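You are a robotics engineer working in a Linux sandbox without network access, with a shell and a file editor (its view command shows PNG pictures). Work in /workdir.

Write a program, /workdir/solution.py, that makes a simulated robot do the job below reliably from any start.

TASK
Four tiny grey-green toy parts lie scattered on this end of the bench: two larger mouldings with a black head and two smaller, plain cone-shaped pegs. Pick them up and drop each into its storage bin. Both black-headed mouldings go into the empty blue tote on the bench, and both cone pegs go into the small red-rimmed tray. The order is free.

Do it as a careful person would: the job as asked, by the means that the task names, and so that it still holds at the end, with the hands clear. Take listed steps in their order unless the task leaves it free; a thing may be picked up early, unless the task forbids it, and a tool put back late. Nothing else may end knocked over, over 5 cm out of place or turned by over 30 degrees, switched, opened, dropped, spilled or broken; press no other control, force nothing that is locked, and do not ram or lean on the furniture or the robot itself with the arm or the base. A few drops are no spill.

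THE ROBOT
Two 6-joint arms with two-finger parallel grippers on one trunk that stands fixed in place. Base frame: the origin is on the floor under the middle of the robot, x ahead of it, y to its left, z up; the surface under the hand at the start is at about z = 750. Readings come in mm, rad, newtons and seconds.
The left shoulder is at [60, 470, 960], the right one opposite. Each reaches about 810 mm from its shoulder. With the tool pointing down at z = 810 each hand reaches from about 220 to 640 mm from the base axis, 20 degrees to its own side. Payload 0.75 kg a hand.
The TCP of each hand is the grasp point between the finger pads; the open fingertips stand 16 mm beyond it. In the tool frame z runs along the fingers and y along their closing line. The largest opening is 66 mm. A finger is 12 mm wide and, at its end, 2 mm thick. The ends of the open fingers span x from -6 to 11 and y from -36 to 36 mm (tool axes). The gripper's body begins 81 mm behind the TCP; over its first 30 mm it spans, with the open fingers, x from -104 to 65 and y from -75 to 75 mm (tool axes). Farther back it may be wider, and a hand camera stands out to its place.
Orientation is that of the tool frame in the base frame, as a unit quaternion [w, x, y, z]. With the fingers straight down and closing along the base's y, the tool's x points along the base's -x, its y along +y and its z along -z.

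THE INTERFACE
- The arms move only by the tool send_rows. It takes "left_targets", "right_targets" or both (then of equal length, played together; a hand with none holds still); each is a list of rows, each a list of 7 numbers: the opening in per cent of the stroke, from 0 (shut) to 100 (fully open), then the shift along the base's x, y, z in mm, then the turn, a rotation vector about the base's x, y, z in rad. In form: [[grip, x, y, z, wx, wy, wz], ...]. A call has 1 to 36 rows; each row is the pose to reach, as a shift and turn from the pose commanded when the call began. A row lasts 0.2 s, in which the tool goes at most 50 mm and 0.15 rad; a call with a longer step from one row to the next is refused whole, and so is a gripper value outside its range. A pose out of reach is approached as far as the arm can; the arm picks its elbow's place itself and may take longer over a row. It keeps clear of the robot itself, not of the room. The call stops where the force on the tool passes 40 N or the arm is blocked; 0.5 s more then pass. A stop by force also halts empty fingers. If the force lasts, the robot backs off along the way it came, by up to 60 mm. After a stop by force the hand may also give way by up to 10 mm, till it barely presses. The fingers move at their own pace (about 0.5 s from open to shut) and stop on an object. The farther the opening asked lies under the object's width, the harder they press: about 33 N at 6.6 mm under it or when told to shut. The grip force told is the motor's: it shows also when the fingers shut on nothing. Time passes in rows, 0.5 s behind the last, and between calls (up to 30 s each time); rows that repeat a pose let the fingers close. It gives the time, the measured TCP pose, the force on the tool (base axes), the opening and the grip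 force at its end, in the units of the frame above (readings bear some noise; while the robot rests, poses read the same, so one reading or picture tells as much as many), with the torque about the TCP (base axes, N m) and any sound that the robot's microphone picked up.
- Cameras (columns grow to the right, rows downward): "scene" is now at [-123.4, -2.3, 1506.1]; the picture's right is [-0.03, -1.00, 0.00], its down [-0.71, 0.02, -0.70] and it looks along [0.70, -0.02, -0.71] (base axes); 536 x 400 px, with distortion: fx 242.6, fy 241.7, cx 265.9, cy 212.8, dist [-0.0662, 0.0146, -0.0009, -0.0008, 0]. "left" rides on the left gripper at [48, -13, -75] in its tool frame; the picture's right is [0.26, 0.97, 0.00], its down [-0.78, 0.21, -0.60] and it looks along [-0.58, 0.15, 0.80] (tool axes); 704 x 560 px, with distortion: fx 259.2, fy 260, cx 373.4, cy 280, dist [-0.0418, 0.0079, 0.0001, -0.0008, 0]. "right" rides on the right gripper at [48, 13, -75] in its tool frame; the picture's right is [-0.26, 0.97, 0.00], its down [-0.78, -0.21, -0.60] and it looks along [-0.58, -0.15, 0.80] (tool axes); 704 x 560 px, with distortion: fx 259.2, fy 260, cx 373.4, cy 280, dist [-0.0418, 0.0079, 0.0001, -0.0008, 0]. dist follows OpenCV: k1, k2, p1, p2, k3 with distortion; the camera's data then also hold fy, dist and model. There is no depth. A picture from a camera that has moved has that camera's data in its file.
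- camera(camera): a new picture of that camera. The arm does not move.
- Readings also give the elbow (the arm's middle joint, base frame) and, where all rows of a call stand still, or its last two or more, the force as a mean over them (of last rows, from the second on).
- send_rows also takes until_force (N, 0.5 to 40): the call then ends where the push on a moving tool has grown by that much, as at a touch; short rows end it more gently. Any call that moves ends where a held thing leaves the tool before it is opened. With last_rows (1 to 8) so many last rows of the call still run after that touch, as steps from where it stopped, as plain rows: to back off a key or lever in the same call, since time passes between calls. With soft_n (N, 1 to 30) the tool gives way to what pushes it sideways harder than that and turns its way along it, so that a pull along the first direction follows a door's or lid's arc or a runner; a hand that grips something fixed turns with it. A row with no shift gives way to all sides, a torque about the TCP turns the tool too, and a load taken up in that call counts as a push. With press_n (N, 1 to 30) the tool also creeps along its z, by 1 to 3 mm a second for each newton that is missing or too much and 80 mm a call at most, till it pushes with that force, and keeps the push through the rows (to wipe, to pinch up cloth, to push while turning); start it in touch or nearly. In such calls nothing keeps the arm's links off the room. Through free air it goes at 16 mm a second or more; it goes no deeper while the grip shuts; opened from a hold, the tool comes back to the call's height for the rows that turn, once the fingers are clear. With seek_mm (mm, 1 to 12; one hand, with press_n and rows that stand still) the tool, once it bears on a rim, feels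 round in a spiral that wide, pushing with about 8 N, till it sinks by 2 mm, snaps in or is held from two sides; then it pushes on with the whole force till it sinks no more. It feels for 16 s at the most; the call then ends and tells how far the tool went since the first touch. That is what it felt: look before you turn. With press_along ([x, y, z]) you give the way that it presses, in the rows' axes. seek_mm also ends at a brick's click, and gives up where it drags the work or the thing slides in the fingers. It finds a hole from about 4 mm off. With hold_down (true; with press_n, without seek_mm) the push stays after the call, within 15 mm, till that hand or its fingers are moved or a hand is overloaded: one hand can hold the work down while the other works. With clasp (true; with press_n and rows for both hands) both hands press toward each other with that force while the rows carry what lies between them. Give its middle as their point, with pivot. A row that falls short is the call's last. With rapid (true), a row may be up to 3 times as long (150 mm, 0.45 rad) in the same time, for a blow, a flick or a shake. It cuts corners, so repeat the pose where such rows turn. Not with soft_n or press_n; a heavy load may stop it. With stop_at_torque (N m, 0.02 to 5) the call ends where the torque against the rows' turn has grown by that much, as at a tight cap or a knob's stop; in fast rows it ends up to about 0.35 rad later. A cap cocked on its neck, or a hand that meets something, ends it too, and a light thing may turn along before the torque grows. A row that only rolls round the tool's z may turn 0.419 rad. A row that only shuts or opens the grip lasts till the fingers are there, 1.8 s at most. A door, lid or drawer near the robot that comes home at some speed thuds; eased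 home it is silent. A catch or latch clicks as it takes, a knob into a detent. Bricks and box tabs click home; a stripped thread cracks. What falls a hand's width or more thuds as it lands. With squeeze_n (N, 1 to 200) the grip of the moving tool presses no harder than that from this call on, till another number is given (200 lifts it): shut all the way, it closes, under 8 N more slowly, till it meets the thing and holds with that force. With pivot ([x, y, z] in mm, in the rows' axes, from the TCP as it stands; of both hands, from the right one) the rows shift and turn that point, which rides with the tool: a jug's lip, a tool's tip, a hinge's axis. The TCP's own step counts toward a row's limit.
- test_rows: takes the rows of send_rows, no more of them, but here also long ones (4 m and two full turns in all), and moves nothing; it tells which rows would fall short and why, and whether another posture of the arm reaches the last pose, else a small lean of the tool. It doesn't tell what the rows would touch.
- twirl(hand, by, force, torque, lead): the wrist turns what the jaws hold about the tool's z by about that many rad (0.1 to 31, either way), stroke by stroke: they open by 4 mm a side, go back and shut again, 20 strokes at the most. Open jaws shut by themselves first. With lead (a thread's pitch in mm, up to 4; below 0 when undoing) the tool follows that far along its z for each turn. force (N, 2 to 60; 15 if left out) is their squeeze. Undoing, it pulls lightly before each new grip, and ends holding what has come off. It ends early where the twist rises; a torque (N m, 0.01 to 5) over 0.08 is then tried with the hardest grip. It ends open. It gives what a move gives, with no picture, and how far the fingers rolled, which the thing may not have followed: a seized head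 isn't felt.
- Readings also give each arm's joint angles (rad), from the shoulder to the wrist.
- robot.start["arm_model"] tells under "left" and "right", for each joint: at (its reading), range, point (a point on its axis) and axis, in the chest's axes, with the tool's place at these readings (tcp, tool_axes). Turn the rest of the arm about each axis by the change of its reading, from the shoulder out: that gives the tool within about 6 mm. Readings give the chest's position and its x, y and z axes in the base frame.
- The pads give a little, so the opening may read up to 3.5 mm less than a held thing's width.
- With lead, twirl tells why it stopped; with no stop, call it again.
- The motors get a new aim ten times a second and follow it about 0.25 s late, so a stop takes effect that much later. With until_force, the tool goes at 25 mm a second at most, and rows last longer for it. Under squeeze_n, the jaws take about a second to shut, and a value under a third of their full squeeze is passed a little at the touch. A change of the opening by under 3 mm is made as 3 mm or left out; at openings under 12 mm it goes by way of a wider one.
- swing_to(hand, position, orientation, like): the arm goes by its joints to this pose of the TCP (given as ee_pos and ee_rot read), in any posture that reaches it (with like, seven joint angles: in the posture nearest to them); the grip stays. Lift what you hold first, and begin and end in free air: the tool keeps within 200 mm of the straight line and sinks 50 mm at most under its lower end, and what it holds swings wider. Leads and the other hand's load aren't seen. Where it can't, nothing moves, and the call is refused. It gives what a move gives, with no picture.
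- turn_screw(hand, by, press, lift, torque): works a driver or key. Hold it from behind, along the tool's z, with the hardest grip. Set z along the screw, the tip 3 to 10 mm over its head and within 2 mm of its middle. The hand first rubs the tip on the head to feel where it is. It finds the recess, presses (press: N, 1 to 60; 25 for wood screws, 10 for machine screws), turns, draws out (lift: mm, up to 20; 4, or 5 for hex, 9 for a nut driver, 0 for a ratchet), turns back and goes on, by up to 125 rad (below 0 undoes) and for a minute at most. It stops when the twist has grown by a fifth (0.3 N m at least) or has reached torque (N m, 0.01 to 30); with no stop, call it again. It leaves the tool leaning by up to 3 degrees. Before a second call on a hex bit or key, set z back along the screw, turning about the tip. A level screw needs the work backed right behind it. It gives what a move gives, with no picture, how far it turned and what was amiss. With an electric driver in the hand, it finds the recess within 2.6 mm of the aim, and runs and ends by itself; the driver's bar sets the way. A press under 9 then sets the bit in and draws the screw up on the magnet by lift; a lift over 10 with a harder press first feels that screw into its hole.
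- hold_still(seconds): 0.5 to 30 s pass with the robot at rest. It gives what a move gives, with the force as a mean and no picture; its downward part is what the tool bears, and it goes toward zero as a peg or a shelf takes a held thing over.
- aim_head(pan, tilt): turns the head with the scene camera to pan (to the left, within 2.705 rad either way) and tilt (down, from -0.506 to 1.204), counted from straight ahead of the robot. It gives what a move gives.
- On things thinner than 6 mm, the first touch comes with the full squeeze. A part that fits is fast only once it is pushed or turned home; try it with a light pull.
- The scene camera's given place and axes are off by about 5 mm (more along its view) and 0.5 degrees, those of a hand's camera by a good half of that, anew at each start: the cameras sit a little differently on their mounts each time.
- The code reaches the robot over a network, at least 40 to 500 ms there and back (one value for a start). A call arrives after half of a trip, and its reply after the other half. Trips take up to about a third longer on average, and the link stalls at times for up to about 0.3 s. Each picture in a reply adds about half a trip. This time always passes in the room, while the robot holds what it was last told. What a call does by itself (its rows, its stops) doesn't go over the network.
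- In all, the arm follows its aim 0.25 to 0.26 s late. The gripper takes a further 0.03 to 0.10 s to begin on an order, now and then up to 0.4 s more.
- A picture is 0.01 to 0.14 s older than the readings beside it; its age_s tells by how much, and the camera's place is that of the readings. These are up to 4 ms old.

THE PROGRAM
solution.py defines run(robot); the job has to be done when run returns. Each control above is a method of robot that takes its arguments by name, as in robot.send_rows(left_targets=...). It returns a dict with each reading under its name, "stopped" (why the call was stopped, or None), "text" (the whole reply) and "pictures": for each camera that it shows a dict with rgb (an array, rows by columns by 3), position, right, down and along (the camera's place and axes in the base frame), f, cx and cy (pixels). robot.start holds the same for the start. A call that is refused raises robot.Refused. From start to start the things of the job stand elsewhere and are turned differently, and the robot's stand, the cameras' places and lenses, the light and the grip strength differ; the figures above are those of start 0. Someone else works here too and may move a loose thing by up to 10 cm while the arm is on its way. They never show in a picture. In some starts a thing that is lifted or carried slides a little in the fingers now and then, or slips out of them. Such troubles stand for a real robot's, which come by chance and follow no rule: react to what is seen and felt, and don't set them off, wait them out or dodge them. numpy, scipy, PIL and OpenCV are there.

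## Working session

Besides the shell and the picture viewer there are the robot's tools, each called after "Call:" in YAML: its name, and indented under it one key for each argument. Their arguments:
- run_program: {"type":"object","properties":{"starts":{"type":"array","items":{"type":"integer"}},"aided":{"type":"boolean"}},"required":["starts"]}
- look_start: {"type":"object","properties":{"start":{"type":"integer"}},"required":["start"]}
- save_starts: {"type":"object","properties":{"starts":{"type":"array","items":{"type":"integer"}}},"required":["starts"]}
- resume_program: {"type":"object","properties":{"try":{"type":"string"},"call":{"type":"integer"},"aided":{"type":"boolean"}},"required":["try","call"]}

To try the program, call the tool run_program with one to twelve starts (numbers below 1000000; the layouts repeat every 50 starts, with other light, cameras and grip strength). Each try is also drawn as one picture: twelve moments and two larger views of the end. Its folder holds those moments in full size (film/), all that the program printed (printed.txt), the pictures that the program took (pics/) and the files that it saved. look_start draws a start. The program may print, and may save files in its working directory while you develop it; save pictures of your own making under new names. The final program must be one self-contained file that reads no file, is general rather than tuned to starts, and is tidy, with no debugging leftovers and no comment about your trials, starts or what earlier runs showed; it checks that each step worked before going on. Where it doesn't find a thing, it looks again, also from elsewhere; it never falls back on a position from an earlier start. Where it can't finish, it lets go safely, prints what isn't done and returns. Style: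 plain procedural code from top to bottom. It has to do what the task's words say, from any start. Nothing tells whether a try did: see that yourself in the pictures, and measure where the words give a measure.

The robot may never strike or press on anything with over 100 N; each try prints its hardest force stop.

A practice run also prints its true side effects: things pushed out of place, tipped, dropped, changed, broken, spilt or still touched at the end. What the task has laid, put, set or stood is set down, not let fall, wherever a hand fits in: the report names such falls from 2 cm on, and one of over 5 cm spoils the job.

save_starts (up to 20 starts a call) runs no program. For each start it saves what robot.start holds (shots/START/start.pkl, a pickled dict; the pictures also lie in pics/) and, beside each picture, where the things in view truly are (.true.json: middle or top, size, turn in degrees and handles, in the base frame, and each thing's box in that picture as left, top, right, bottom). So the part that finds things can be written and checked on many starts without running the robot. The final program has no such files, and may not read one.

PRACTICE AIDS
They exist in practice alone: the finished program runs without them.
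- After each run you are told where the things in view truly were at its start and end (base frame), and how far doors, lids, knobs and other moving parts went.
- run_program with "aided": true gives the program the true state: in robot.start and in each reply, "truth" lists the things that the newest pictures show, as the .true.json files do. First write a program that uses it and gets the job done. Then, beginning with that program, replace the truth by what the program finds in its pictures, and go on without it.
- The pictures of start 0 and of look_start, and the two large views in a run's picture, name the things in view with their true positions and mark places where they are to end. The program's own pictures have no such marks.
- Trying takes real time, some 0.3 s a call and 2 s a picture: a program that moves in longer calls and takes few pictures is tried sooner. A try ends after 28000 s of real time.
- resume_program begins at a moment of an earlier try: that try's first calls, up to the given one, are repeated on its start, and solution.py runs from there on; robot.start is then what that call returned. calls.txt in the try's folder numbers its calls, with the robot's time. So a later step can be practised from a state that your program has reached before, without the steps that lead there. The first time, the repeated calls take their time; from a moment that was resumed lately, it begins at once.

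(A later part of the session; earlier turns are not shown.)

View /workdir/v.png

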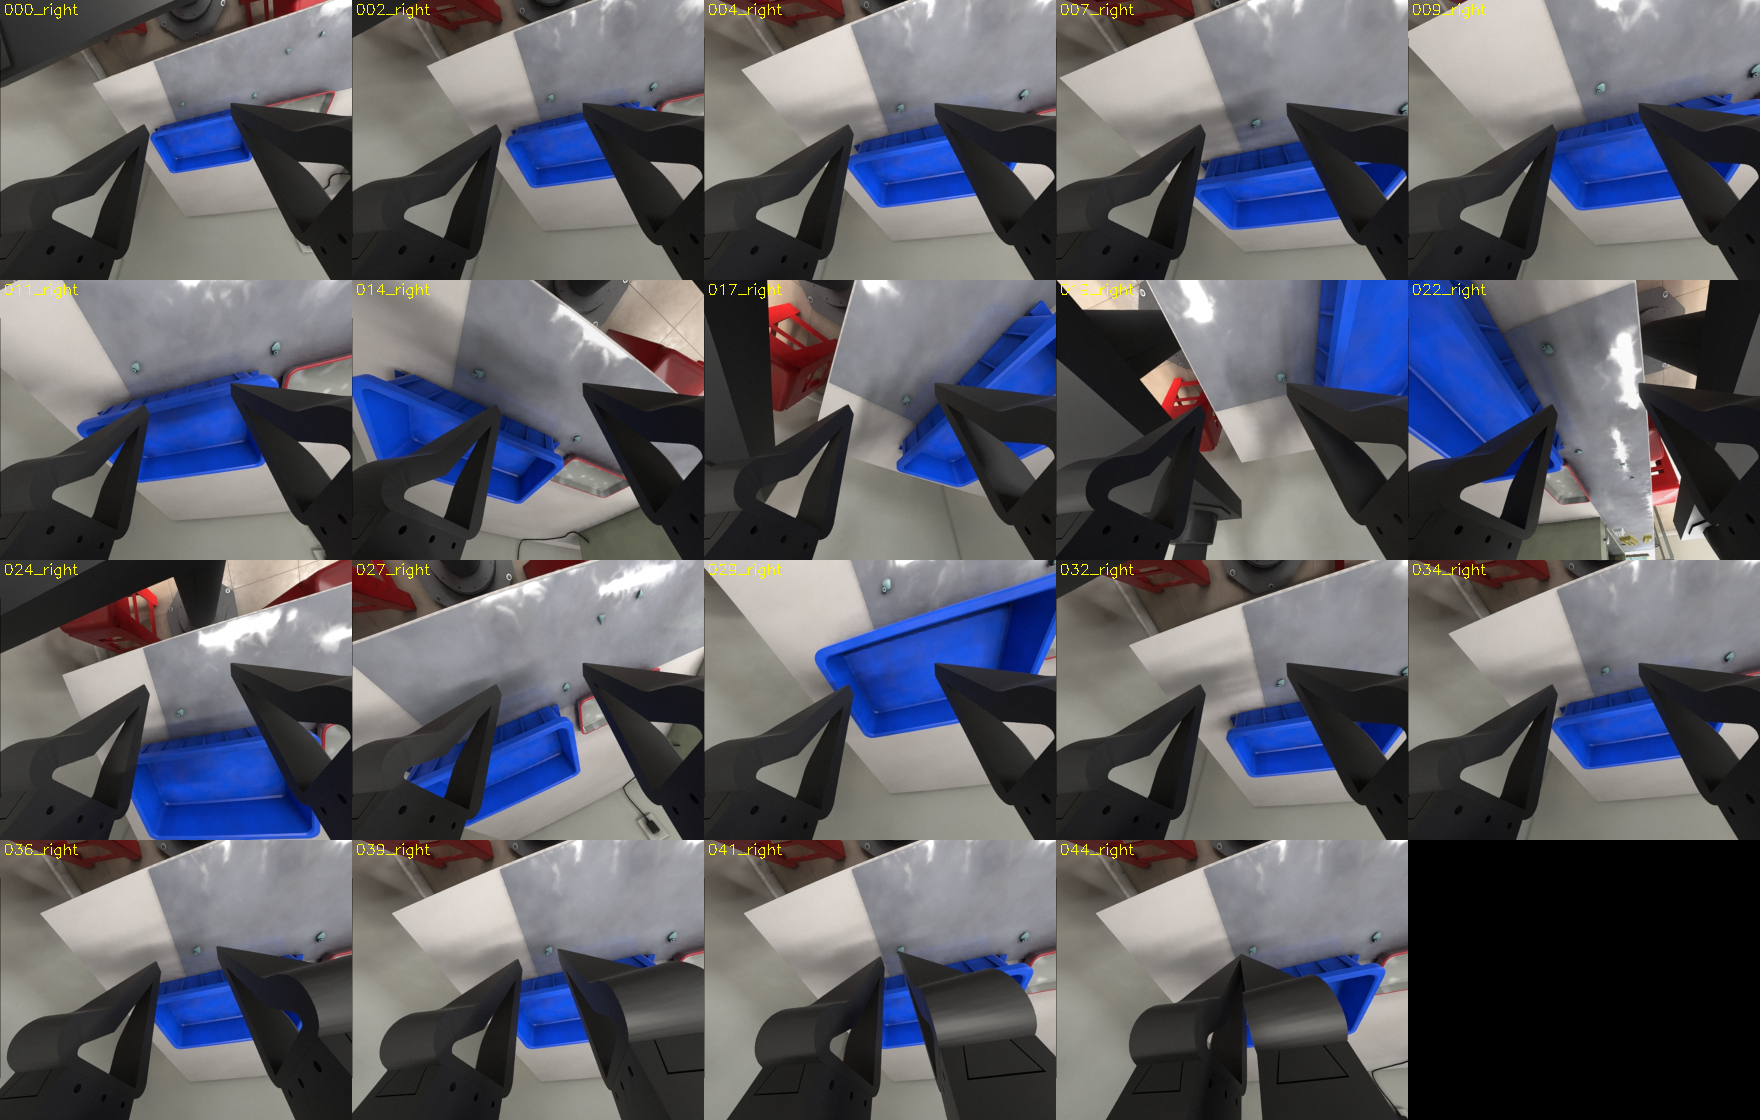

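View /workdir/v2.png

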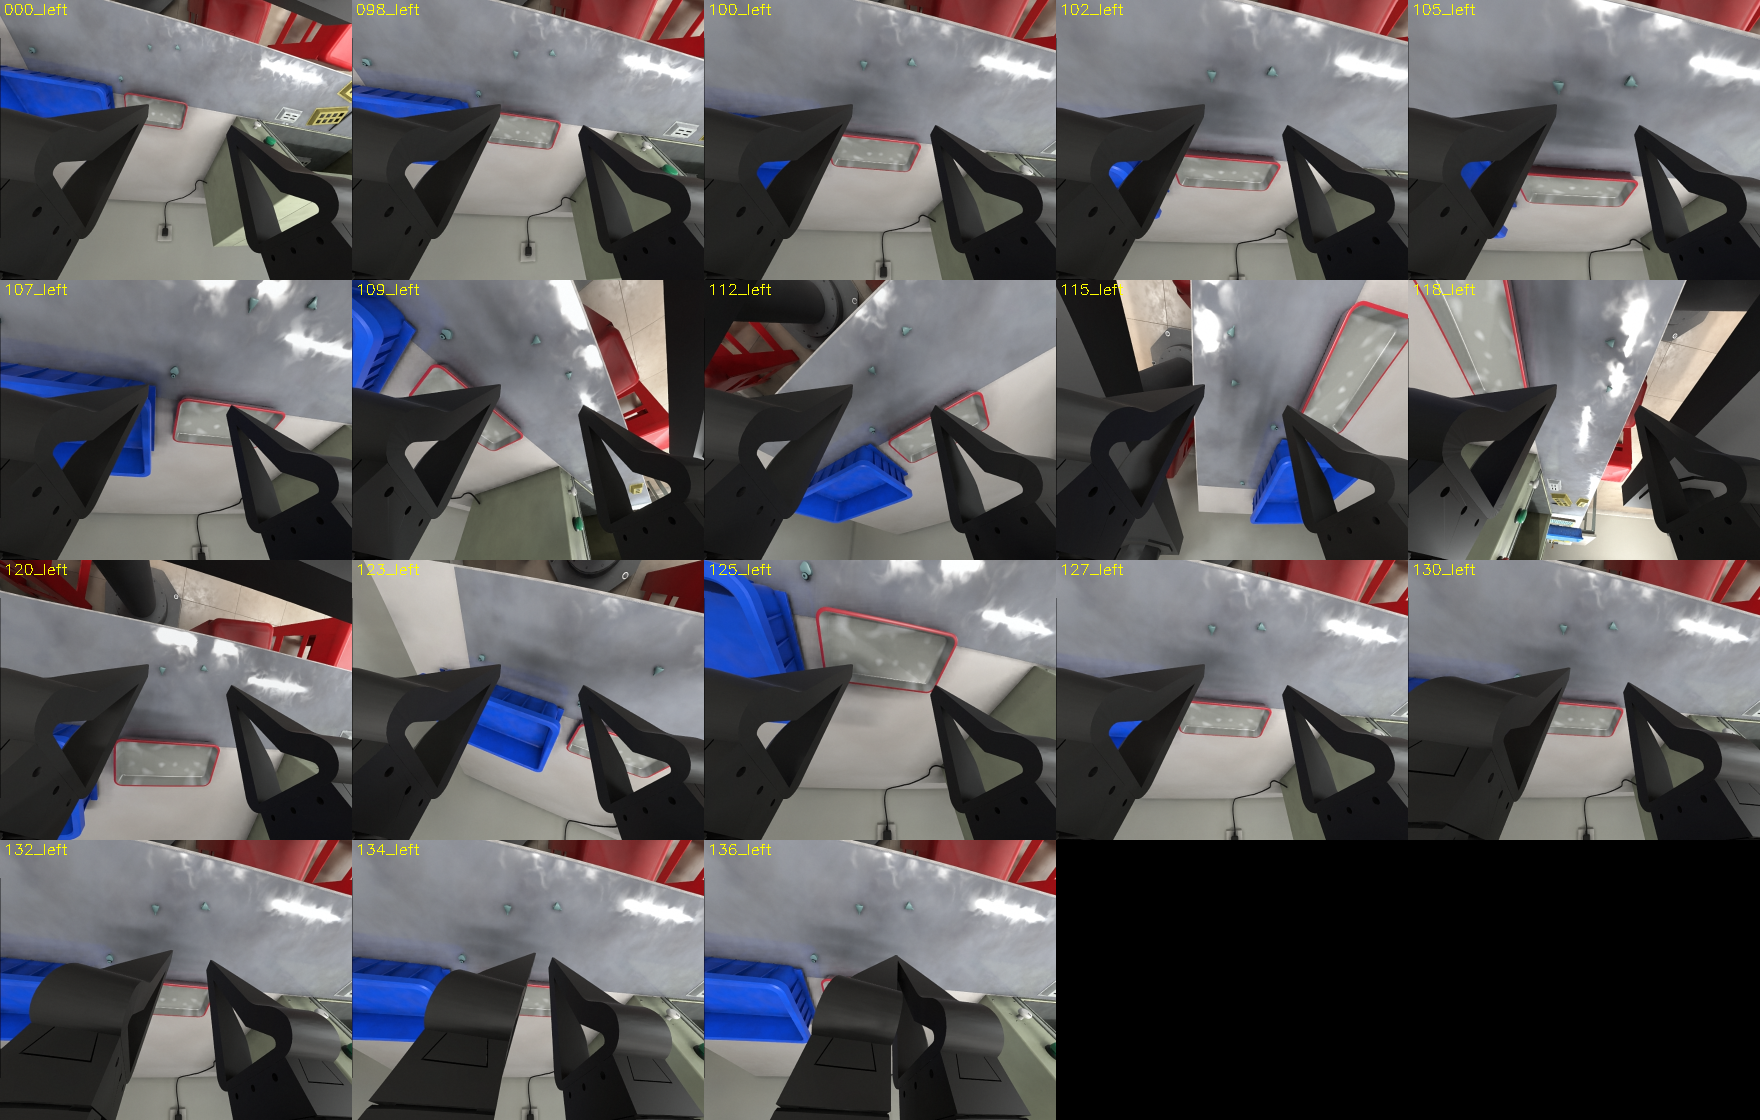

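```bash
cd /workdir; cat > kin.py <<'E'
import numpy as np
from scipy.spatial.transform import Rotation as Rot
def rot(q): return Rot.from_quat([q[1],q[2],q[3],q[0]]).as_matrix()
J6=[0,1,3,4,5,6]
class Arm:
    def __init__(s,start,h):
        m=start['arm_model'][h]; c=np.array(start['chest position'])
        s.at=np.array(m['at'])[J6]; s.pt=np.array(m['point'])[J6]+c; s.ax=np.array(m['axis'])[J6]; s.ax/=np.linalg.norm(s.ax,axis=1)[:,None]
        s.tcp=np.array(m['tcp'])+c; s.R=Rot.from_matrix(np.array(m['tool_axes']).T).as_matrix(); s.rng=np.array(m['range'])[J6]
    def fk(s,q):
        R=np.eye(3); t=np.zeros(3); A=[];P=[]
        for i in range(6):
            A.append(R@s.ax[i]); P.append(R@s.pt[i]+t)
            Ri=Rot.from_rotvec(s.ax[i]*(q[i]-s.at[i])).as_matrix()
            t=t+R@(s.pt[i]-Ri@s.pt[i]); R=R@Ri
        p=R@s.tcp+t; A=np.array(A);P=np.array(P)
        return p,R@s.R,np.vstack([np.cross(A,p-P).T,A.T])
    def ik(s,p,R,q):
        q=np.array(q,float)
        for _ in range(20):
            pp,RR,J=s.fk(q); e=np.r_[p-pp,Rot.from_matrix(R@RR.T).as_rotvec()]
            q+=np.linalg.solve(J,e)
        return q
E
cat > an1.py <<'E'
import pickle,sys
from kin import *
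np.set_printoptions(precision=1, suppress=True, linewidth=200)
import glob
for run in sys.argv[1:]:
  L=pickle.load(open(run+'/log.pkl','rb')); st=L[0][2]
  for h in('right','left'):
    a=Arm(st,h); prev=None; D=[]
    for tag,hh,r,c in L[1:]:
        if hh!=h or tag=='pic': continue
        q=np.array(r[h+'_joint angles'])[J6]
        p=np.array(r[h+'_ee_pos']);R=rot(r[h+'_ee_rot'])
        qm=a.ik(p,R,q); qc=a.ik(*c,q)
        if prev is not None:
            D.append(np.r_[qc-prev[0],qm-prev[1],qc-qm]*1000)
            if h=='right' and run==sys.argv[1]: print(tag,'fkerr',a.fk(q)[0]-p,'dqc',D[-1][:6],'lag',D[-1][12:],'perr',p-c[0])
        prev=(qc,qm)
    D=np.array(D)
    for j in range(6):
        up=D[:,6+j]>3; dn=D[:,6+j]<-3
        print(run,h,j,'lag up %.1f+-%.1f dn %.1f+-%.1f'%(D[up,12+j].mean(),D[up,12+j].std(),D[dn,12+j].mean(),D[dn,12+j].std()),up.sum(),dn.sum())
E
python3 an1.py runs/004_start0 runs/004_start4 2>&1 | grep -v Warn
```

```text
go fkerr [-0.3 -0.2  0.2] dqc [   0.    72.4  164.     0.1 -236.4   -0.2] lag [ 8.5 20.5 -0.5 -4.  -5.3 11.9] perr [ 2.4 -1.9  9.1]
go fkerr [0.3 0.  0.4] dqc [   0.    72.9   63.6    0.1 -136.6   -0.1] lag [  7.7  30.7 -24.7  -4.3   8.8  11.9] perr [ 0.  -4.5  7.3]
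go fkerr [ 0.4 -0.7  0. ] dqc [ -83.1   52.4 -201.6   -0.1  149.3  -83. ] lag [  2.3  29.8 -38.2  -4.2  15.7   5.9] perr [-4.  -5.   3.6]
go fkerr [-0.2  0.1  0.8] dqc [  79.6  320.9 -648.2   -0.   327.2   79.8] lag [  4.4  43.5 -76.1  -4.9  39.    6.8] perr [-2.6 -5.9  1.6]
go fkerr [ 0.1 -0.1 -0.5] dqc [ 106.7 -187.7  344.7   -0.4 -156.7 -678.7] lag [  9.5 -20.  -11.7 -14.7  -4.9   5. ] perr [ -1.   -5.7 -13.8]
go fkerr [ 0.3 -0.2  0.4] dqc [ -42.  -125.8  220.1    0.6  -95.3 1528.6] lag [-10.4 -21.4  -4.9  18.4  -3.1 -10.2] perr [ -3.2  -2.  -11.8]
go fkerr [0.1 0.1 0. ] dqc [  0.1  -0.2   0.3  -0.4  -0.6 785.6] lag [ -9.2 -18.4  -1.3  18.7 -21.1  -9. ] perr [-3.9 -4.3 -9.2]
go fkerr [-0.6  0.2 -0.4] dqc [    0.2     0.5    -0.8    -0.9     1.7 -3141.1] lag [  7.1  -7.5  -8.3 -23.7 -16.5  11.2] perr [-4.3 -4.5 -5.9]
go fkerr [-0.3 -0.  -0.2] dqc [-130.7  213.3 -315.3  328.1  392.5 1423.3] lag [ -0.   21.1 -22.8   0.3  11.8   4.3] perr [-1.3 -1.5  4.1]
go fkerr [ 0.1  0.1 -0.2] dqc [ 164.1 -104.8  167.2 -116.2 -644.3   96.5] lag [  0.9 -15.  -20.8  -6.1   4.7   1.1] perr [ -3.3  -4.6 -15.3]
go fkerr [0.2 0.2 0.1] dqc [-303.2   31.2 -164.6 -210.9  424.6 -219.1] lag [ -2.1  33.8 -55.1  -9.1  29.2  -4.8] perr [-6.5 -1.8  1.5]
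go fkerr [ 0.4 -0.4 -0.2] dqc [ 208.4 -422.3  767.8    0.2 -345.6  208.2] lag [ 3.  -4.8 -3.  -2.2 -6.2 -2. ] perr [-0.9 -2.5 -2.7]
go fkerr [0.1 0.1 0.4] dqc [  -0.   149.5 -233.2   -0.    83.7    0. ] lag [  0.6  26.7 -19.9  -3.    3.6  -2.2] perr [-2.6 -3.   6.4]
go fkerr [ 0.1 -0.6  0.3] dqc [-0. -0.  0.  0. -0. -0.] lag [-0.9 20.  -7.1 -1.7 -4.1 -4.2] perr [-1.7 -1.1  7. ]
go fkerr [-0.5 -0.1 -0.2] dqc [ 0.  0. -0. -0. -0.  0.] lag [-1.  18.9 -4.6 -1.7 -5.5 -4.4] perr [-1.5 -0.7  7.2]
go fkerr [-0.2  0.4  0.2] dqc [ 0.  0. -0. -0.  0.  0.] lag [-1.  19.1 -4.3 -1.7 -6.1 -2.4] perr [-1.5 -0.7  7.4]
go fkerr [-0.   0.   0.3] dqc [ 0. -0.  0.  0.  0.  0.] lag [-1.3 18.9 -4.3 -1.7 -5.8 -2.7] perr [-1.6 -0.6  7.3]
rnd fkerr [-0.2  0.  -0.5] dqc [ 1.   4.5 -9.7 -0.   5.2  1. ] lag [ -0.2  22.  -14.2  -1.7   1.   -1.5] perr [-2.1 -2.1  5.9]
rnd fkerr [-0.3 -0.1 -0.5] dqc [17.4 -4.3 -0.5  0.   4.8 17.4] lag [  0.4  16.8 -13.3  -2.    2.5  -0.9] perr [-1.7 -2.   3.8]
rnd fkerr [-0.  -0.6 -0.7] dqc [ 16.9   0.7 -14.8   0.   14.1  16.9] lag [  2.3  17.6 -20.7  -2.5   6.4   1.2] perr [-1.9 -3.7  2.1]
rnd fkerr [ 0.4 -0.4 -0.3] dqc [-8.  -0.5  1.5 -0.  -1.1 -8. ] lag [ -2.9  18.1 -20.   -0.7   6.3  -6.6] perr [-3.4 -2.4  2.5]
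rnd fkerr [ 0.4 -0.2  0.2] dqc [  0.2  -6.   22.9   0.  -16.9   0.2] lag [-2.1 10.2 -5.9 -1.2 -2.6 -5.7] perr [-2.  -0.8  2.9]
rnd fkerr [-0.3  0.3 -0.1] dqc [-17.7  19.7 -17.5  -0.   -2.2 -17.7] lag [ -1.5  26.8 -24.2  -0.   -2.7  -5.5] perr [-4.4 -4.8  5.4]
rnd fkerr [-0.2  0.5  0.4] dqc [ 0.2 -7.  10.4  0.  -3.4  0.2] lag [ -0.8  19.7 -13.5  -1.3  -4.5  -4.3] perr [-2.8 -2.8  5.1]
rnd fkerr [ 0.5 -0.1  0.4] dqc [  8.9   6.2 -28.9  -0.   22.7   8.9] lag [  3.2  24.7 -24.4  -1.6   8.6   1.8] perr [-1.7 -4.3  4.3]
rnd fkerr [0.2 0.1 0.4] dqc [  27.4 -113.4  190.1    0.   -76.8   27.4] lag [  6.3 -10.8   2.7  -0.9 -11.9   4.7] perr [ 0.8 -3.2 -3.7]
rnd fkerr [-0.2  0.1 -0.5] dqc [ -7.6  18.5 -29.3  -0.   10.8  -7.6] lag [ -3.5  12.8 -25.9   0.8   1.4  -5.8] perr [-5.3 -5.4 -1.6]
rnd fkerr [-0.1  0.3  0.3] dqc [-35.6  23.6 -29.   -0.    5.4 -35.6] lag [ -1.6  33.7 -30.9   0.1   7.2  -5.6] perr [-4.5 -4.9  5.9]
rnd fkerr [ 0.1 -0.4  0.4] dqc [ -33.5   66.7 -135.8   -0.    69.1  -33.5] lag [  0.9  29.7 -30.2  -0.7   7.7  -2.9] perr [-3.6 -5.   4.9]
rnd fkerr [ 0.2 -0.3 -0.2] dqc [  3.3 -12.5  24.2   0.  -11.7   3.3] lag [  3.7  16.8 -14.5   0.   -2.3   1.7] perr [-1.2 -4.2  3.5]
rnd fkerr [ 0.1 -0.6 -0.6] dqc [ -4.   -9.   31.3   0.  -22.2  -4. ] lag [  0.    7.7 -13.6  -1.   -2.5  -1.6] perr [-2.8 -3.3 -0.4]
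rnd fkerr [-0.4 -0.2 -0.9] dqc [ -8.2 -24.8  45.    0.  -20.3  -8.2] lag [  0.1  -6.6 -10.3  -0.9  -4.3  -3.6] perr [-3.  -3.5 -5.7]
rnd fkerr [-0.   0.2  0.5] dqc [  7.8   9.1 -10.8   0.    1.7   7.8] lag [  6.    4.8 -24.4  -0.9  -1.7   4.3] perr [-3.  -7.6 -4.5]
rnd fkerr [0.4 0.2 0.6] dqc [  7.4  19.8 -38.4  -0.   18.5   7.4] lag [  5.7  25.  -35.5  -1.4  12.1   4.2] perr [-2.7 -7.2  1.3]
rnd fkerr [ 0.4 -0.3 -0.5] dqc [ 34.1  12.7   1.8   0.  -14.5  34.1] lag [  1.   31.9 -31.1  -0.8   3.5  -0.7] perr [-4.  -5.9  5.6]
rnd fkerr [ 0.2  0.3 -0. ] dqc [-8.  -5.3 -1.9 -0.   7.2 -8. ] lag [ -2.8  26.1 -31.7  -0.8  10.   -6.5] perr [-5.  -4.3  2.8]
rnd fkerr [ 0.  -0.3  0. ] dqc [ -8.6 -13.2  25.3  -0.  -12.   -8.6] lag [ -3.1  11.5 -14.4  -0.4   0.1  -6.9] perr [-3.5 -2.2  1.1]
rnd fkerr [-0.1 -0.  -0. ] dqc [  4.6  27.8  -4.9   0.  -23.    4.6] lag [  1.1  31.4 -20.8   1.7   0.6  -3.6] perr [-2.  -4.   8.3]
rnd fkerr [-0.1  0.4  0.6] dqc [ 4.9 -4.6  0.3  0.   4.3  4.9] lag [  2.8  25.8 -21.1   1.8   6.5   0.1] perr [-1.  -3.9  5.7]
rnd fkerr [-0.3  0.1 -0.4] dqc [  2.4  20.8 -13.4   0.   -7.5   2.4] lag [  2.7  33.2 -33.9   0.    0.7   0.7] perr [-4.  -7.5  5.6]
rnd fkerr [ 0.1 -0.3 -0.1] dqc [ 12.5  40.7 -68.4  -0.   27.8  12.6] lag [  0.1  32.1 -35.8  -0.3  10.9  -1.7] perr [-4.  -5.5  4.9]
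rnd fkerr [ 0.2 -0.4 -0.4] dqc [  1.3 -14.1   8.6  -0.    5.5   1.3] lag [  0.4  17.1 -25.7  -1.3  10.2  -1. ] perr [-2.9 -3.9  0.8]
rnd fkerr [ 0.  -0.3 -0.5] dqc [-13.8   2.4  12.6  -0.  -15.  -13.8] lag [ -4.4  20.  -15.6  -0.4   2.9  -8.2] perr [-3.4 -1.1  4.9]
rnd fkerr [-0.1  0.3 -0.2] dqc [ -5.7 -39.8  18.7  -0.   21.1  -5.7] lag [ -5.9 -11.3  -9.3  -0.5   7.8  -9.7] perr [-3.5 -0.1 -7.7]
rnd fkerr [ 0.3 -0.4 -0.1] dqc [-4.9 -8.  17.6  0.  -9.7 -4.9] lag [ -3.7 -11.9  -7.2  -0.4  -3.7  -7.5] perr [-3.7 -2.1 -7.3]
rnd fkerr [-0.  -0.   0.2] dqc [ -2.1  18.6 -23.9  -0.    5.3  -2.1] lag [ -5.2   9.5 -28.4   0.9   4.5  -9.6] perr [-6.3 -4.6 -3.5]
rnd fkerr [ 0.6 -0.1  0.2] dqc [  8.6   0.3 -27.   -0.   26.7   8.6] lag [  0.5   9.5 -21.2  -0.    1.7  -1.5] perr [-3.2 -4.7 -1.5]
rnd fkerr [ 0.5 -0.4 -0.1] dqc [-2.6 -1.2  1.6 -0.  -0.4 -2.6] lag [ -1.8   8.8 -19.3  -1.3   2.   -3.3] perr [-3.9 -3.4 -1.3]
rnd fkerr [ 0.5 -0.   0.5] dqc [  9.4  19.4   7.5   0.  -26.9   9.4] lag [ -1.2  27.2 -14.    1.9  -2.   -3.9] perr [-1.9 -2.3  8.6]
rnd fkerr [ 0.2 -0.1 -0.1] dqc [  1.9  11.8  33.8   0.  -45.6   1.9] lag [ -0.3  32.9 -19.7   0.6  -0.4  -2.6] perr [-2.3 -3.1  9.6]
rnd fkerr [ 0.  -0.4 -0. ] dqc [ -4.8 -16.7   1.9  -0.   14.8  -4.8] lag [ -5.2  16.2 -24.    0.9  13.4  -7.6] perr [-4.1 -1.8  0.8]
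rnd fkerr [ 0.3 -0.6 -0.6] dqc [  4.5  -9.8 -20.3  -0.   30.1   4.5] lag [  0.1   6.7 -42.8  -0.2  16.1  -1.8] perr [-5.9 -8.1 -8.6]
rnd fkerr [ 0.  -0.2 -0.2] dqc [-24.    1.4  57.1   0.  -58.5 -24. ] lag [ -6.    7.5 -24.2   0.1   6.7  -8. ] perr [-5.8 -3.2 -3.1]
rnd fkerr [-0.2  0.2 -0. ] dqc [ -3.6   0.5 -15.   -0.   14.5  -3.5] lag [ -2.9   9.7 -36.9  -1.6  15.9  -4.2] perr [-6.3 -5.5 -5.5]
rnd fkerr [ 0.7 -0.1 -0. ] dqc [  1.  -14.2  -8.4  -0.   22.6   1.1] lag [ -1.8  -5.  -30.4  -1.8  11.4  -3. ] perr [ -5.8  -5.7 -10.4]
rnd fkerr [ 0.4 -0.2 -0.4] dqc [  2.9   8.6   7.3   0.  -15.9   2.9] lag [  1.5   4.9 -23.9  -2.    5.    0.4] perr [-3.7 -5.3 -4.3]
rnd fkerr [ 0.2 -0.4  0.2] dqc [ -1.6 -11.2  -0.5  -0.   11.8  -1.6] lag [ -0.6  -5.8 -24.2  -0.6  14.4  -2.3] perr [-3.7 -4.1 -9.2]
go fkerr [ 0.  -0.1  0. ] dqc [-253.5 -664.   459.1   -0.2  205.1 -253.3] lag [  0.4  -6.6  21.2  -7.3 -14.2   1.9] perr [1.6 2.9 4.4]
runs/004_start0 right 0 lag up 3.0+-2.8 dn -1.4+-4.4 13 18
runs/004_start0 right 1 lag up 29.3+-5.9 dn -6.7+-14.4 14 13
runs/004_start0 right 2 lag up -10.9+-11.0 dn -30.0+-17.5 20 15
runs/004_start0 right 3 lag up -11.3+-8.9 dn 0.6+-9.6 4 5
runs/004_start0 right 4 lag up 8.6+-12.7 dn -0.6+-5.2 20 17
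runs/004_start0 right 5 lag up -0.5+-4.9 dn -1.9+-6.7 13 16
runs/004_start0 left 0 lag up 0.0+-2.7 dn -4.1+-4.0 16 17
runs/004_start0 left 1 lag up 18.8+-3.1 dn -14.6+-4.0 15 12
runs/004_start0 left 2 lag up -4.7+-4.8 dn -21.7+-9.8 26 19
runs/004_start0 left 3 lag up -7.3+-6.9 dn 5.5+-8.8 3 5
runs/004_start0 left 4 lag up 6.7+-10.4 dn -2.2+-4.7 16 26
runs/004_start0 left 5 lag up -3.8+-4.7 dn -8.0+-6.4 17 15
runs/004_start4 right 0 lag up 8.8+-1.4 dn 3.8+-4.2 16 15
runs/004_start4 right 1 lag up 43.1+-31.7 dn -5.2+-4.3 14 10
runs/004_start4 right 2 lag up -27.7+-14.7 dn -59.7+-55.1 17 22
runs/004_start4 right 3 lag up -9.0+-12.1 dn 4.1+-13.6 4 5
runs/004_start4 right 4 lag up 24.9+-30.6 dn 11.5+-7.6 23 20
runs/004_start4 right 5 lag up 10.0+-5.4 dn 4.6+-3.8 16 16
runs/004_start4 left 0 lag up 2.0+-3.1 dn -2.1+-4.2 14 15
runs/004_start4 left 1 lag up 20.7+-1.6 dn -13.4+-5.3 13 14
runs/004_start4 left 2 lag up -7.0+-4.5 dn -24.6+-8.8 25 16
runs/004_start4 left 3 lag up -7.9+-9.3 dn 6.6+-10.7 4 4
runs/004_start4 left 4 lag up 10.7+-9.5 dn 1.8+-5.6 16 24
runs/004_start4 left 5 lag up 2.4+-3.7 dn -2.7+-5.2 14 14
```

```bash
cd /workdir; cat >> kin.py <<'E'
import cv2
def camR(p): return np.array([p['right'],p['down'],p['along']],float).T
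def proj(p,X,R=None,t=None):
    R=camR(p) if R is None else R; t=np.array(p['position']) if t is None else t
    c=(np.atleast_2d(X)-t)@R; x=c[:,0]/c[:,2]; y=c[:,1]/c[:,2]; r=x*x+y*y
    k1,k2,p1,p2,_=p['dist']; f=1+k1*r+k2*r*r
    return np.c_[p['f']*(x*f+2*p1*x*y+p2*(r+2*x*x))+p['cx'],p['fy']*(y*f+p1*(r+2*y*y)+2*p2*x*y)+p['cy']]
E
cat > an2.py <<'E'
import pickle,sys
from kin import *
from scipy.optimize import least_squares
np.set_printoptions(precision=1, suppress=True, linewidth=200)
for run in sys.argv[1:]:
  L=pickle.load(open(run+'/log.pkl','rb')); st=L[0][2]
  for h in('right','left'):
    a=Arm(st,h); O=[]; last=None; prevq=np.array(st[h+'_joint angles'])[J6]; sg=np.zeros(6)
    for tag,hh,r,c in L[1:]:
        if hh!=h: continue
        if tag!='pic':
            last=r; q=np.array(r[h+'_joint angles'])[J6]; sg=np.where(abs(q-prevq)>0.01,np.sign(q-prevq),sg); prevq=q; continue
        if h not in r['pictures']: continue
        p=r['pictures'][h]
        T=[t for t in r['truth'] if t['name'][:4] in('blac','cone')]
        X=[];U=[]
        for t in T:
            b=t.get('box') or t.get('boxes',{}).get(h)
            if b is None: continue
            if min(b[0],b[1])<2 or b[2]>701: continue
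            X.append(t['centre']);U.append([(b[0]+b[2])/2,(b[1]+b[3])/2])
        if not X: continue
        q=np.array(last[h+'_joint angles'])[J6]; pt=np.array(last[h+'_ee_pos']);Rt=rot(last[h+'_ee_rot'])
        O.append((p,np.array(X),np.array(U),a.ik(pt,Rt,q),pt,Rt,sg.copy()))
    if not O: print(r['truth'][0]); continue
    def pose(x,o):
        p,X,U,q,pt,Rt,sg=o
        J=a.fk(q)[2]
        grav=J[2]/500
        dq=x[:6]+x[12:18]*grav+x[18:24]*sg
        p2,R2,_=a.fk(q+dq)
        Rc=Rt.T@camR(p); tc=Rt.T@(p['position']-pt)
        return R2@Rot.from_rotvec(x[6:9]).as_matrix()@Rc,p2+R2@(tc+x[9:12]),p2,R2
    for name,sig in (('offsets',np.r_[[.05]*6,[.006]*3,[3]*3,[1e-6]*12]),('+grav',np.r_[[.05]*6,[.006]*3,[3]*3,[.05]*6,[1e-6]*6]),('+backlash',np.r_[[.05]*6,[.006]*3,[3]*3,[.05]*6,[.01]*6])):
        f=lambda z:np.concatenate([(proj(o[0],o[1],*pose(z*sig,o)[:2])-o[2]).ravel() for o in O]+[z])
        s=least_squares(f,np.zeros(24),loss='soft_l1'); x=s.x*sig
        print(run,h,name,'n',len(s.fun)-24,'rms0 %.1f rms %.2f'%(f(np.zeros(24))[:-24].std(),s.fun[:-24].std()),'dq',np.degrees(x[:6]),'cam',np.degrees(x[6:9]),x[9:12],'g',np.degrees(x[12:18]),'bl',np.degrees(x[18:]))
    for o in O:
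        _,_,p2,R2=pose(x,o); print('   ',o[4],'dp',p2-o[4],'dR',np.degrees(Rot.from_matrix(R2@o[5].T).as_rotvec()),'res',(proj(o[0],o[1],*pose(x,o)[:2])-o[2]).ravel())
E
python3 an2.py runs/004_start0 runs/004_start4 2>&1 | grep -v Warn
```

```text
{'name': 'black-headed moulding', 'centre': [416.0, 101.0, 757.0], 'size': [18.0, 13.0, 7.0], 'yaw': -11.0, 'tilt': 0, 'foot_top_z': [753.0, 760.0]}
{'name': 'black-headed moulding', 'centre': [416.0, 101.0, 757.0], 'size': [18.0, 13.0, 7.0], 'yaw': -11.0, 'tilt': 0, 'foot_top_z': [753.0, 760.0]}
{'name': 'black-headed moulding', 'centre': [334.0, -71.0, 757.0], 'size': [18.0, 13.0, 7.0], 'yaw': 146.0, 'tilt': 0, 'foot_top_z': [753.0, 760.0]}
{'name': 'black-headed moulding', 'centre': [334.0, -71.0, 757.0], 'size': [18.0, 13.0, 7.0], 'yaw': 146.0, 'tilt': 0, 'foot_top_z': [753.0, 760.0]}
```

```bash
cd /workdir; cat > det0.py <<'E'
import cv2,numpy as np
def teal_score(rgb,k=41):
    L=np.log(cv2.GaussianBlur(rgb.astype(np.float32),(0,0),0.7)+12)
    a=L[...,1]-L[...,0]; b=L[...,2]-L[...,1]
    def bg(c): return (cv2.medianBlur(np.clip(c*400+128,0,255).astype(np.uint8),k).astype(np.float32)-128)/400
    return a,b,a-bg(a),b-bg(b),L[...,1]
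def blobs(rgb):
    a,b,da,db,l=teal_score(rgb)
    m=(da>0.07)&(db<0.2*da)&(b<0.25)&(l>np.log(55))
    n,lab,st,c=cv2.connectedComponentsWithStats(m.astype(np.uint8))
    return [(c[i],st[i],da[lab==i].max()) for i in range(1,n) if st[i,4]>=8]
E
cat > col.py <<'E'
import json,cv2,numpy as np
from det0 import *
np.set_printoptions(precision=2, suppress=True, linewidth=200)
V=[]
for s in range(40):
    for c in ('left','right'):
        im=cv2.imread(f'shots/{s}/pics/000_{c}.png')[...,::-1]
        a,b,da,db,l=teal_score(im)
        B=blobs(im); used=0
        for t in json.load(open(f'shots/{s}/pics/000_{c}.true.json'))['things']:
            if t['name'][:5] in ('black','cone ') and 'box' in t:
                x0,y0,x1,y1=t['box']; w=np.s_[y0:y1+1,x0:x1+1]
                i=np.argsort(-da[w].ravel())[:8]
                hit=[k for k in B if x0-1<=k[0][0]<=x1+1 and y0-1<=k[0][1]<=y1+1]; used+=len(hit)
                V.append([s,c=='left',x1-x0,y1-y0,*[z[w].ravel()[i].mean() for z in (a,b,da,db)],np.exp(l[w].ravel()[i].mean()),len(hit)])
        print(s,c,len(B)-used,end='; ')
V=np.array(V); print(); print(np.percentile(V,[0,2,10,50,90,98,100],axis=0)); print(V[V[:,-1]==0])
E
python3 col.py
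```

```text
0 left 5; 0 right 2; 1 left 17; 1 right 5; 2 left 5; 2 right 2; 3 left 7; 3 right 4; 4 left 9; 4 right 11; 5 left 5; 5 right 1; 6 left 12; 6 right 9; 7 left 11; 7 right 10; 8 left 7; 8 right 4; 9 left 4; 9 right 3; 10 left 5; 10 right 5; 11 left 7; 11 right 5; 12 left 5; 12 right 4; 13 left 11; 13 right 7; 14 left 9; 14 right 2; 15 left 6; 15 right 1; 16 left 11; 16 right 5; 17 left 9; 17 right 8; 18 left 6; 18 right 3; 19 left 7; 19 right 2; 20 left 3; 20 right 1; 21 left 8; 21 right 5; 22 left 11; 22 right 1; 23 left 9; 23 right 10; 24 left 4; 24 right 0; 25 left 6; 25 right 2; 26 left 6; 26 right 10; 27 left 3; 27 right 5; 28 left 7; 28 right 5; 29 left 9; 29 right 6; 30 left 2; 30 right 3; 31 left 4; 31 right 5; 32 left 7; 32 right 4; 33 left 7; 33 right 5; 34 left 5; 34 right 6; 35 left 5; 35 right 0; 36 left 5; 36 right 0; 37 left 7; 37 right 8; 38 left 8; 38 right 5; 39 left 5; 39 right 1; 
[[ 0.   0.   7.   6.   nan  nan  nan  nan  nan  0. ]
 [ 0.   0.   7.   8.   nan  nan  nan  nan  nan  0. ]
 [ 3.   0.   9.   9.   nan  nan  nan  nan  nan  1. ]
 [18.   0.  13.  14.   nan  nan  nan  nan  nan  1. ]
 [36.   1.  18.  19.   nan  nan  nan  nan  nan  1. ]
 [38.6  1.  21.  23.6  nan  nan  nan  nan  nan  1. ]
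 [39.   1.  23.  27.   nan  nan  nan  nan  nan  1. ]]
[[  7.     0.    19.    16.      nan    nan    nan    nan    nan   0.  ]
 [  9.     1.    20.    17.      nan    nan    nan    nan    nan   0.  ]
 [ 17.     1.    15.     8.     0.08  -0.04   0.09  -0.    30.21   0.  ]
 [ 27.     0.    11.     6.    -0.04  -0.06   0.01  -0.   169.86   0.  ]
 [ 29.     1.    17.    21.      nan    nan    nan    nan    nan   0.  ]
 [ 29.     0.    18.    16.      nan    nan    nan    nan    nan   0.  ]
 [ 30.     1.     9.    13.    -0.07  -0.07   0.01  -0.   165.23   0.  ]
 [ 30.     1.    13.    12.    -0.07  -0.07   0.01  -0.   164.96   0.  ]
 [ 33.     0.    15.    13.     0.15   0.03   0.15   0.03 211.35   0.  ]
 [ 34.     1.    15.     6.     0.01  -0.04   0.    -0.   170.64   0.  ]
 [ 37.     0.    14.    15.      nan    nan    nan    nan    nan   0.  ]]/workdir/col.py:15: RuntimeWarning: Mean of empty slice.
  V.append([s,c=='left',x1-x0,y1-y0,*[z[w].ravel()[i].mean() for z in (a,b,da,db)],np.exp(l[w].ravel()[i].mean()),len(hit)])
numpy/_core/_methods.py:144: RuntimeWarning: invalid value encountered in divide
  ret = ret.dtype.type(ret / rcount)
```

```bash
cd /workdir; python3 - <<'E'
s=open('an2.py').read()
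old=s[s.index("        for t in T:\n"):s.index("        if not X: continue")]
new='''        B=[b for b in blobs(p['rgb']) if b[1][4]>=25 and b[2]>0.12 and min(b[1][:2])>2 and b[1][0]+b[1][2]<702]
        for t in TT:
            if ((t['centre']-p['position'])@p['along'])<20 or not B: continue
            u=proj(p,np.array(t['centre']))[0]; d=np.array([np.linalg.norm(b[0]-u) for b in B])
            if d.min()>35: continue
            y=np.radians(t['yaw']); off=-2*np.array([np.cos(y),np.sin(y),-0.8]) if 'black' in t['name'] else np.array([0,0,1])
            X.append(t['centre']+off);U.append(B[d.argmin()][0])
'''
s=s.replace(old,new).replace("from kin import *","from kin import *\nfrom det0 import blobs").replace("st=L[0][2]","st=L[0][2]; TT=[t for t in st['truth'] if t['name'][:4] in('blac','cone')]")
open('an2.py','w').write(s)
E
python3 an2.py runs/004_start0 runs/004_start4 2>&1 | grep -v Warn
```

```text
runs/004_start0 right offsets n 60 rms0 10.3 rms 0.64 dq [ 0.1  0.6 -0.5 -1.4  1.   1.7] cam [0.2 0.1 0. ] [-1.2  0.6 -1.3] g [ 0.  0.  0. -0.  0.  0.] bl [-0.  0. -0.  0.  0.  0.]
runs/004_start0 right +grav n 60 rms0 10.3 rms 0.60 dq [ 0.1  0.7 -0.3 -1.4  0.8  1.8] cam [0.2 0.1 0. ] [-1.2  0.6 -3.1] g [ 0.  -0.1  0.3  0.7  1.1 -0. ] bl [-0.  0. -0.  0. -0.  0.]
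runs/004_start0 right +backlash n 60 rms0 10.3 rms 0.59 dq [ 0.2  0.7 -0.4 -1.5  0.8  1.8] cam [0.2 0.1 0. ] [-1.3  0.5 -3. ] g [ 0.  -0.1  0.2  0.4  1.3 -0. ] bl [-0.  0. -0.  0. -0. -0.]
    [ 330.4 -111.4  973.3] dp [ 2.6 -2.8 -3.1] dR [-1.8 -0.6 -1.4] res [ 0.  -0.4  0.2  0.1]
    [ 332.4 -111.9  909.1] dp [ 2.1 -2.9 -3.5] dR [-1.7 -0.4 -1.1] res [-0.2  0.   0.1  0.1]
    [ 330.  -114.5  857.3] dp [ 1.7 -3.  -3.7] dR [-1.7 -0.3 -0.9] res [-0.   0.9]
    [ 376.  -115.   883.6] dp [ 1.7 -3.2 -4. ] dR [-1.7 -0.3 -1.1] res [ 0.4 -0.1]
    [397.4 -25.9 901.6] dp [ 1.8 -3.6 -5. ] dR [-1.8 -0.5 -1.5] res [ 0.7 -0.8  0.2 -0.3]
    [329.  -25.7 886.2] dp [ 2.2 -3.4 -4.2] dR [-1.8 -0.7 -1.3] res [ 0.2  0.1 -0.   0.2]
    [326.8 -62.  888.2] dp [ 2.2 -3.1 -3.7] dR [-1.7 -0.7 -1.2] res [-0.2  0.7]
    [326.1 -64.3 890.8] dp [ 2.3 -3.  -3.6] dR [-1.7 -0.7 -1.2] res [-0.  0.]
    [325.7 -64.5 894.1] dp [ 2.2 -3.  -3.8] dR [-1.7 -0.6 -1.2] res [-0.1 -0.3 -1.1 -0. ]
    [328.7 -61.5 904.1] dp [ 0.9 -4.1 -5.1] dR [-2.5 -0.2 -0.9] res [ 0.  -0.4]
    [326.7  35.4 884.7] dp [ 1.4 -2.4 -5.9] dR [-1.5 -0.1 -1. ] res [ 0.2 -1.5 -1.5  1.8  0.5  0.2]
    [ 453.5 -121.8  921.5] dp [ 1.4 -3.5 -4.3] dR [-1.8 -0.2 -1.4] res [ 1.6 -0.7]
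    [ 299.1 -152.5  897.3] dp [ 2.3 -2.9 -2.7] dR [-1.7 -0.4 -1. ] res [-0.4  0.2]
    [ 327.4 -113.   906.4] dp [ 2.3 -2.9 -3.5] dR [-1.7 -0.5 -1.1] res [-0.2  0.  -0.   0.2]
    [ 328.3 -111.1  907. ] dp [ 2.3 -2.9 -3.6] dR [-1.7 -0.5 -1.1] res [-0.  -0.2  0.1 -0.2]
    [ 328.5 -110.7  907.2] dp [ 2.3 -2.9 -3.6] dR [-1.7 -0.5 -1.1] res [-0.1 -0.4  0.1 -0.2]
    [ 328.5 -110.7  907.4] dp [ 2.3 -2.9 -3.6] dR [-1.7 -0.5 -1.1] res [-0.1 -0.1 -0.8  2. ]
    [ 328.4 -110.6  907.3] dp [ 2.3 -2.9 -3.6] dR [-1.7 -0.5 -1.1] res [-0.  -0.   0.1  0.5]
runs/004_start0 left offsets n 86 rms0 10.4 rms 1.34 dq [ 1.7  0.5 -0.7 -4.6  0.5 -1.5] cam [ 0.1 -0.2  0. ] [ 2.1 -2.3 -3. ] g [ 0. -0.  0.  0.  0.  0.] bl [-0. -0.  0.  0. -0.  0.]
runs/004_start0 left +grav n 86 rms0 10.4 rms 1.29 dq [ 1.6  0.8 -0.6 -4.5  0.4 -1.6] cam [-0.  -0.1  0. ] [ 2.1 -2.8 -6.6] g [ 0.  -0.3  0.5  2.3  2.  -0. ] bl [-0. -0.  0.  0. -0.  0.]
runs/004_start0 left +backlash n 86 rms0 10.4 rms 1.12 dq [ 1.6 -0.8 -0.9 -4.6  0.7 -1.5] cam [-0.  -0.1  0. ] [ 2.4 -2.8 -7.3] g [ 0.  -2.6  0.8  1.6  4.8 -0. ] bl [-0.   0.   0.2  0.  -0.1  0.1]
    [329.5 222.  987.3] dp [ 6.5  1.  -0.7] dR [ 3.8 -2.5 -4.1] res [-0.1 -1.7  0.1 -0.5 -0.5  0.8  0.5  0.1]
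    [329.  221.3 906.4] dp [ 5.3  0.1 -1.6] dR [ 3.5 -2.2 -5.2] res [-0.6  0.8  0.5 -0.2]
    [329.3 220.6 855.1] dp [ 4.  -0.6 -2.5] dR [ 3.2 -1.9 -5.9] res [-0.3  0.6  0.3 -0.9]
    [328.6 221.2 819.7] dp [ 2.9 -1.1 -3.1] dR [ 3.  -1.7 -6.2] res [-0.4  1.   0.4 -1.1]
    [397. 117. 877.] dp [ 3.5 -2.  -7.4] dR [ 3.6 -2.5 -4.7] res [ 0.4 -0.5 -1.4  1.5]
    [328.5 200.2 893.3] dp [ 4.5 -0.1 -2.5] dR [ 3.4 -2.2 -5.3] res [ 1.5 -1.2 -1.7 -0.2 -0.3  0.2]
    [326.6 202.2 892.9] dp [ 4.4 -0.  -2.6] dR [ 3.4 -2.2 -5.5] res [-0.4 -0.3  0.5  1.8  0.4  0.1]
    [326.5 203.5 894.3] dp [ 4.7 -0.2 -2.7] dR [ 3.3 -2.2 -5.5] res [-1.8 -0.2  0.2  0.7  0.8  0.3 -0.4 -1.1]
    [327.2 203.4 896.3] dp [ 5.3 -0.2 -2.2] dR [ 3.3 -2.3 -5.3] res [-0.5 -0.2  0.5  0.9]
    [326.9 202.4 900.5] dp [ 2.1  3.5 -4.5] dR [ 3.  -1.5 -5.3] res [ 0.2  0.5  0.7 -0.5]
    [326.3  46.9 899.9] dp [ 0.2 -4.3 -9.9] dR [ 2.8 -3.4 -4.9] res [ 6.4 -2.9 -1.5  0.6  0.1 -0.1]
    [329.2 221.9 895.4] dp [ 5.   0.5 -1.9] dR [ 3.5 -2.1 -5.3] res [-0.6  0.6  0.4 -0.3]
    [328.1 222.7 895.5] dp [ 5.1  0.4 -1.7] dR [ 3.4 -2.1 -5.4] res [-0.   2.7 -0.5  0.5  0.7 -0.4]
    [327.8 222.8 895.5] dp [ 5.1  0.4 -1.7] dR [ 3.4 -2.1 -5.4] res [-0.2 -1.8 -0.4  0.7  0.6 -0.2]
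    [327.5 222.7 896.1] dp [ 5.1  0.4 -1.7] dR [ 3.4 -2.1 -5.4] res [-0.  -1.9 -0.3  0.9  0.5 -0.2]
    [327.7 223.  896.4] dp [ 5.2  0.4 -1.7] dR [ 3.4 -2.1 -5.3] res [-0.1 -1.8 -0.4  0.8  0.6 -0.1]
runs/004_start4 right offsets n 68 rms0 8.4 rms 1.51 dq [ 0.1 -0.5  0.6  0.7 -1.6  0.4] cam [-0.3  0.   0. ] [ 0.1 -0.3  0.3] g [-0.  0.  0. -0.  0.  0.] bl [-0.  0. -0. -0.  0.  0.]
runs/004_start4 right +grav n 68 rms0 8.4 rms 1.48 dq [ 0.1  0.4  0.4  0.7 -1.6  0.3] cam [-0.4 -0.1  0. ] [ 0.5 -0.8 -1.3] g [-0.   0.5 -0.1  0.2  1.4  0. ] bl [-0.  0. -0.  0.  0.  0.]
runs/004_start4 right +backlash n 68 rms0 8.4 rms 1.42 dq [ 0.1  0.2  0.1  0.7 -1.5  0.3] cam [-0.5 -0.1  0. ] [ 0.3 -0.6 -0.7] g [-0.   0.5 -0.5  0.4  1.1  0. ] bl [-0.   0.  -0.  -0.1 -0.   0. ]
    [ 379.5 -109.5  988.8] dp [-0.6  4.9 -0.3] dR [ 1.4 -0.3 -0.2] res [-0.3  0.9  0.  -0.7  0.3  3.3]
    [ 379.9 -110.7  909.7] dp [-0.6  4.7 -0.4] dR [ 1.3 -0.3 -0.3] res [-0.2  1.2  0.2 -0.6]
    [ 380.4 -110.8  858.9] dp [-0.5  4.6 -0.3] dR [ 1.3 -0.3 -0.4] res [-0.1  0.3  0.9 -0.8]
    [ 426.2 -112.6  882.7] dp [-0.2  4.9 -0.2] dR [ 1.3 -0.4 -0.3] res [-0.2 -2.6]
    [449.2 -26.6 900.3] dp [0.6 5.3 0.8] dR [ 1.4 -0.4 -0.1] res [6.8 3.3]
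    [378.3 -28.5 882.5] dp [-0.1  4.5  0.8] dR [ 1.4 -0.3 -0.3] res [-0.1 -0.6  0.8 -1.2]
    [375.8 -66.7 884.7] dp [-1.1  5.1  0.3] dR [ 1.5 -0.2 -0.4] res [ 0.2  0.7 -0.4 -0.2]
    [376.6 -68.  890. ] dp [-1.   5.2  0.3] dR [ 1.5 -0.2 -0.3] res [ 0.  -0.2 -2.2 -0.4]
    [375.8 -67.7 891.8] dp [-0.6  4.9  0.4] dR [ 1.4 -0.4 -0.3] res [-0.3 -0.2  0.1 -0. ]
    [378.  -65.2 903.6] dp [-0.5  5.  -0.4] dR [ 1.1 -0.3 -0.6] res [-0.9 -0.1 -0.7 -1.4  0.4  0.8]
    [377.6  30.1 879.4] dp [0.2 4.4 2.7] dR [ 1.5 -0.2 -0.8] res [-3.6  0.3 -0.3  1.1  2.2 -0.4]
    [ 505.9 -124.3  921.1] dp [0.4 5.6 0.3] dR [ 1.4 -0.5 -0.1] res [-1.8 -2.6]
    [ 349.1 -156.6  892.4] dp [-0.1  4.1 -0.4] dR [ 1.4 -0.3 -0.6] res [0.6 0.4]
    [ 376.9 -118.4  904.1] dp [-0.2  4.3 -0.6] dR [ 1.4 -0.3 -0.5] res [-0.2  0.   0.7 -1.3]
    [ 378.2 -117.2  904.4] dp [-0.2  4.3 -0.6] dR [ 1.4 -0.3 -0.5] res [-0.   0.5]
    [ 378.2 -117.   904. ] dp [-0.2  4.3 -0.6] dR [ 1.4 -0.3 -0.5] res [-0.2  0.5  0.4  3. ]
    [ 378.2 -116.9  904.1] dp [-0.2  4.3 -0.6] dR [ 1.4 -0.3 -0.5] res [-0.   0.5  0.9 -0.6]
    [ 378.7 -116.9  903.9] dp [-0.2  4.3 -0.6] dR [ 1.4 -0.3 -0.5] res [-0.2  0.2  0.8 -1. ]
runs/004_start4 left offsets n 70 rms0 10.8 rms 1.03 dq [ 1.4 -0.2  0.2 -4.  -1.   3.7] cam [ 0.4  0.2 -0. ] [-1.8 -1.5 -2. ] g [-0. -0.  0.  0.  0.  0.] bl [-0.  0.  0.  0. -0. -0.]
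runs/004_start4 left +grav n 70 rms0 10.8 rms 0.97 dq [ 1.4 -1.   0.8 -3.9 -1.1  3.6] cam [ 0.2  0.3 -0. ] [-2.3 -2.2 -3.1] g [-0.  -1.   1.1  0.8  0.4  0. ] bl [-0. -0.  0. -0. -0. -0.]
runs/004_start4 left +backlash n 70 rms0 10.8 rms 0.68 dq [ 1.5 -2.2  0.2 -4.1  0.1  3.9] cam [ 0.2  0.2 -0. ] [-2.1 -2.4 -4. ] g [-0.  -3.2  2.4  3.   1.2 -0. ] bl [-0.1  0.   0.2 -0.1 -0.1 -0.1]
    [377.8 218.8 987.8] dp [ 5.2 -0.3  2.6] dR [ 2.7 -2.9  1.7] res [-0.4  0.6  0.5  0.3]
    [378.7 218.3 908.1] dp [ 4.5 -1.2  1.5] dR [ 2.6 -2.6  0.8] res [-0.2 -0.1  0.7 -0.7]
    [379.  218.4 857.3] dp [ 3.5 -1.7  0.7] dR [ 2.4 -2.3  0.3] res [-0.3  0.5  0.4 -0.1]
    [379.  218.4 822.2] dp [ 2.6 -2.1  0.1] dR [ 2.3 -2.1 -0.1] res [ 0.   0.6  0.5 -0.3]
    [447.4 114.6 878.8] dp [ 4.  -2.8 -3.8] dR [ 2.7 -2.9  1.3] res [-1.6  0.6  0.7  1.5]
    [378.1 199.8 891.5] dp [ 3.9 -1.6  0.9] dR [ 2.5 -2.7  0.5] res [-2.5 -0.2 -1.   0.3]
    [376.6 202.5 891.6] dp [ 4.3 -0.8  0.8] dR [ 2.8 -2.7  0.6] res [-0.9  0.9 -0.5 -0. ]
    [376.1 203.3 893.6] dp [ 4.7 -1.   0.7] dR [ 2.7 -2.8  0.7] res [ 0.  -0.3 -2.  -0.9  0.2  0.4 -0.2 -0.3]
    [375.8 203.6 893.6] dp [ 5.  -1.3  1.2] dR [ 2.4 -2.8  0.6] res [ 0.2 -1.3  0.9  0.4]
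    [378. 202. 902.] dp [ 2.8  1.1 -2.2] dR [ 4.5 -2.5  0.8] res [-0.3  0.   0.7 -0.5]
    [377.6  44.8 895.2] dp [ 1.1 -4.5 -5.2] dR [ 2.2 -1.8  0.7] res [ 1.   0.6 -0.8 -0.6  0.2 -1. ]
    [378.4 222.6 892.3] dp [ 4.6 -0.7  1.4] dR [ 2.6 -2.5  0.5] res [-0.1  0.5  0.4 -0.1]
    [377.2 222.4 891.5] dp [ 4.6 -0.7  1.4] dR [ 2.6 -2.5  0.5] res [-0.3  0.   0.5 -0.4]
    [377.  222.6 891.6] dp [ 4.6 -0.7  1.4] dR [ 2.6 -2.5  0.5] res [-0.3  0.1  0.3 -0.6]
    [376.8 222.6 891.7] dp [ 4.6 -0.7  1.5] dR [ 2.5 -2.5  0.5] res [-0.3  0.1  0.4 -0.6]
    [376.7 222.6 891.8] dp [ 4.6 -0.7  1.5] dR [ 2.5 -2.5  0.5] res [-0.1  0.3  0.6 -0.4]
```

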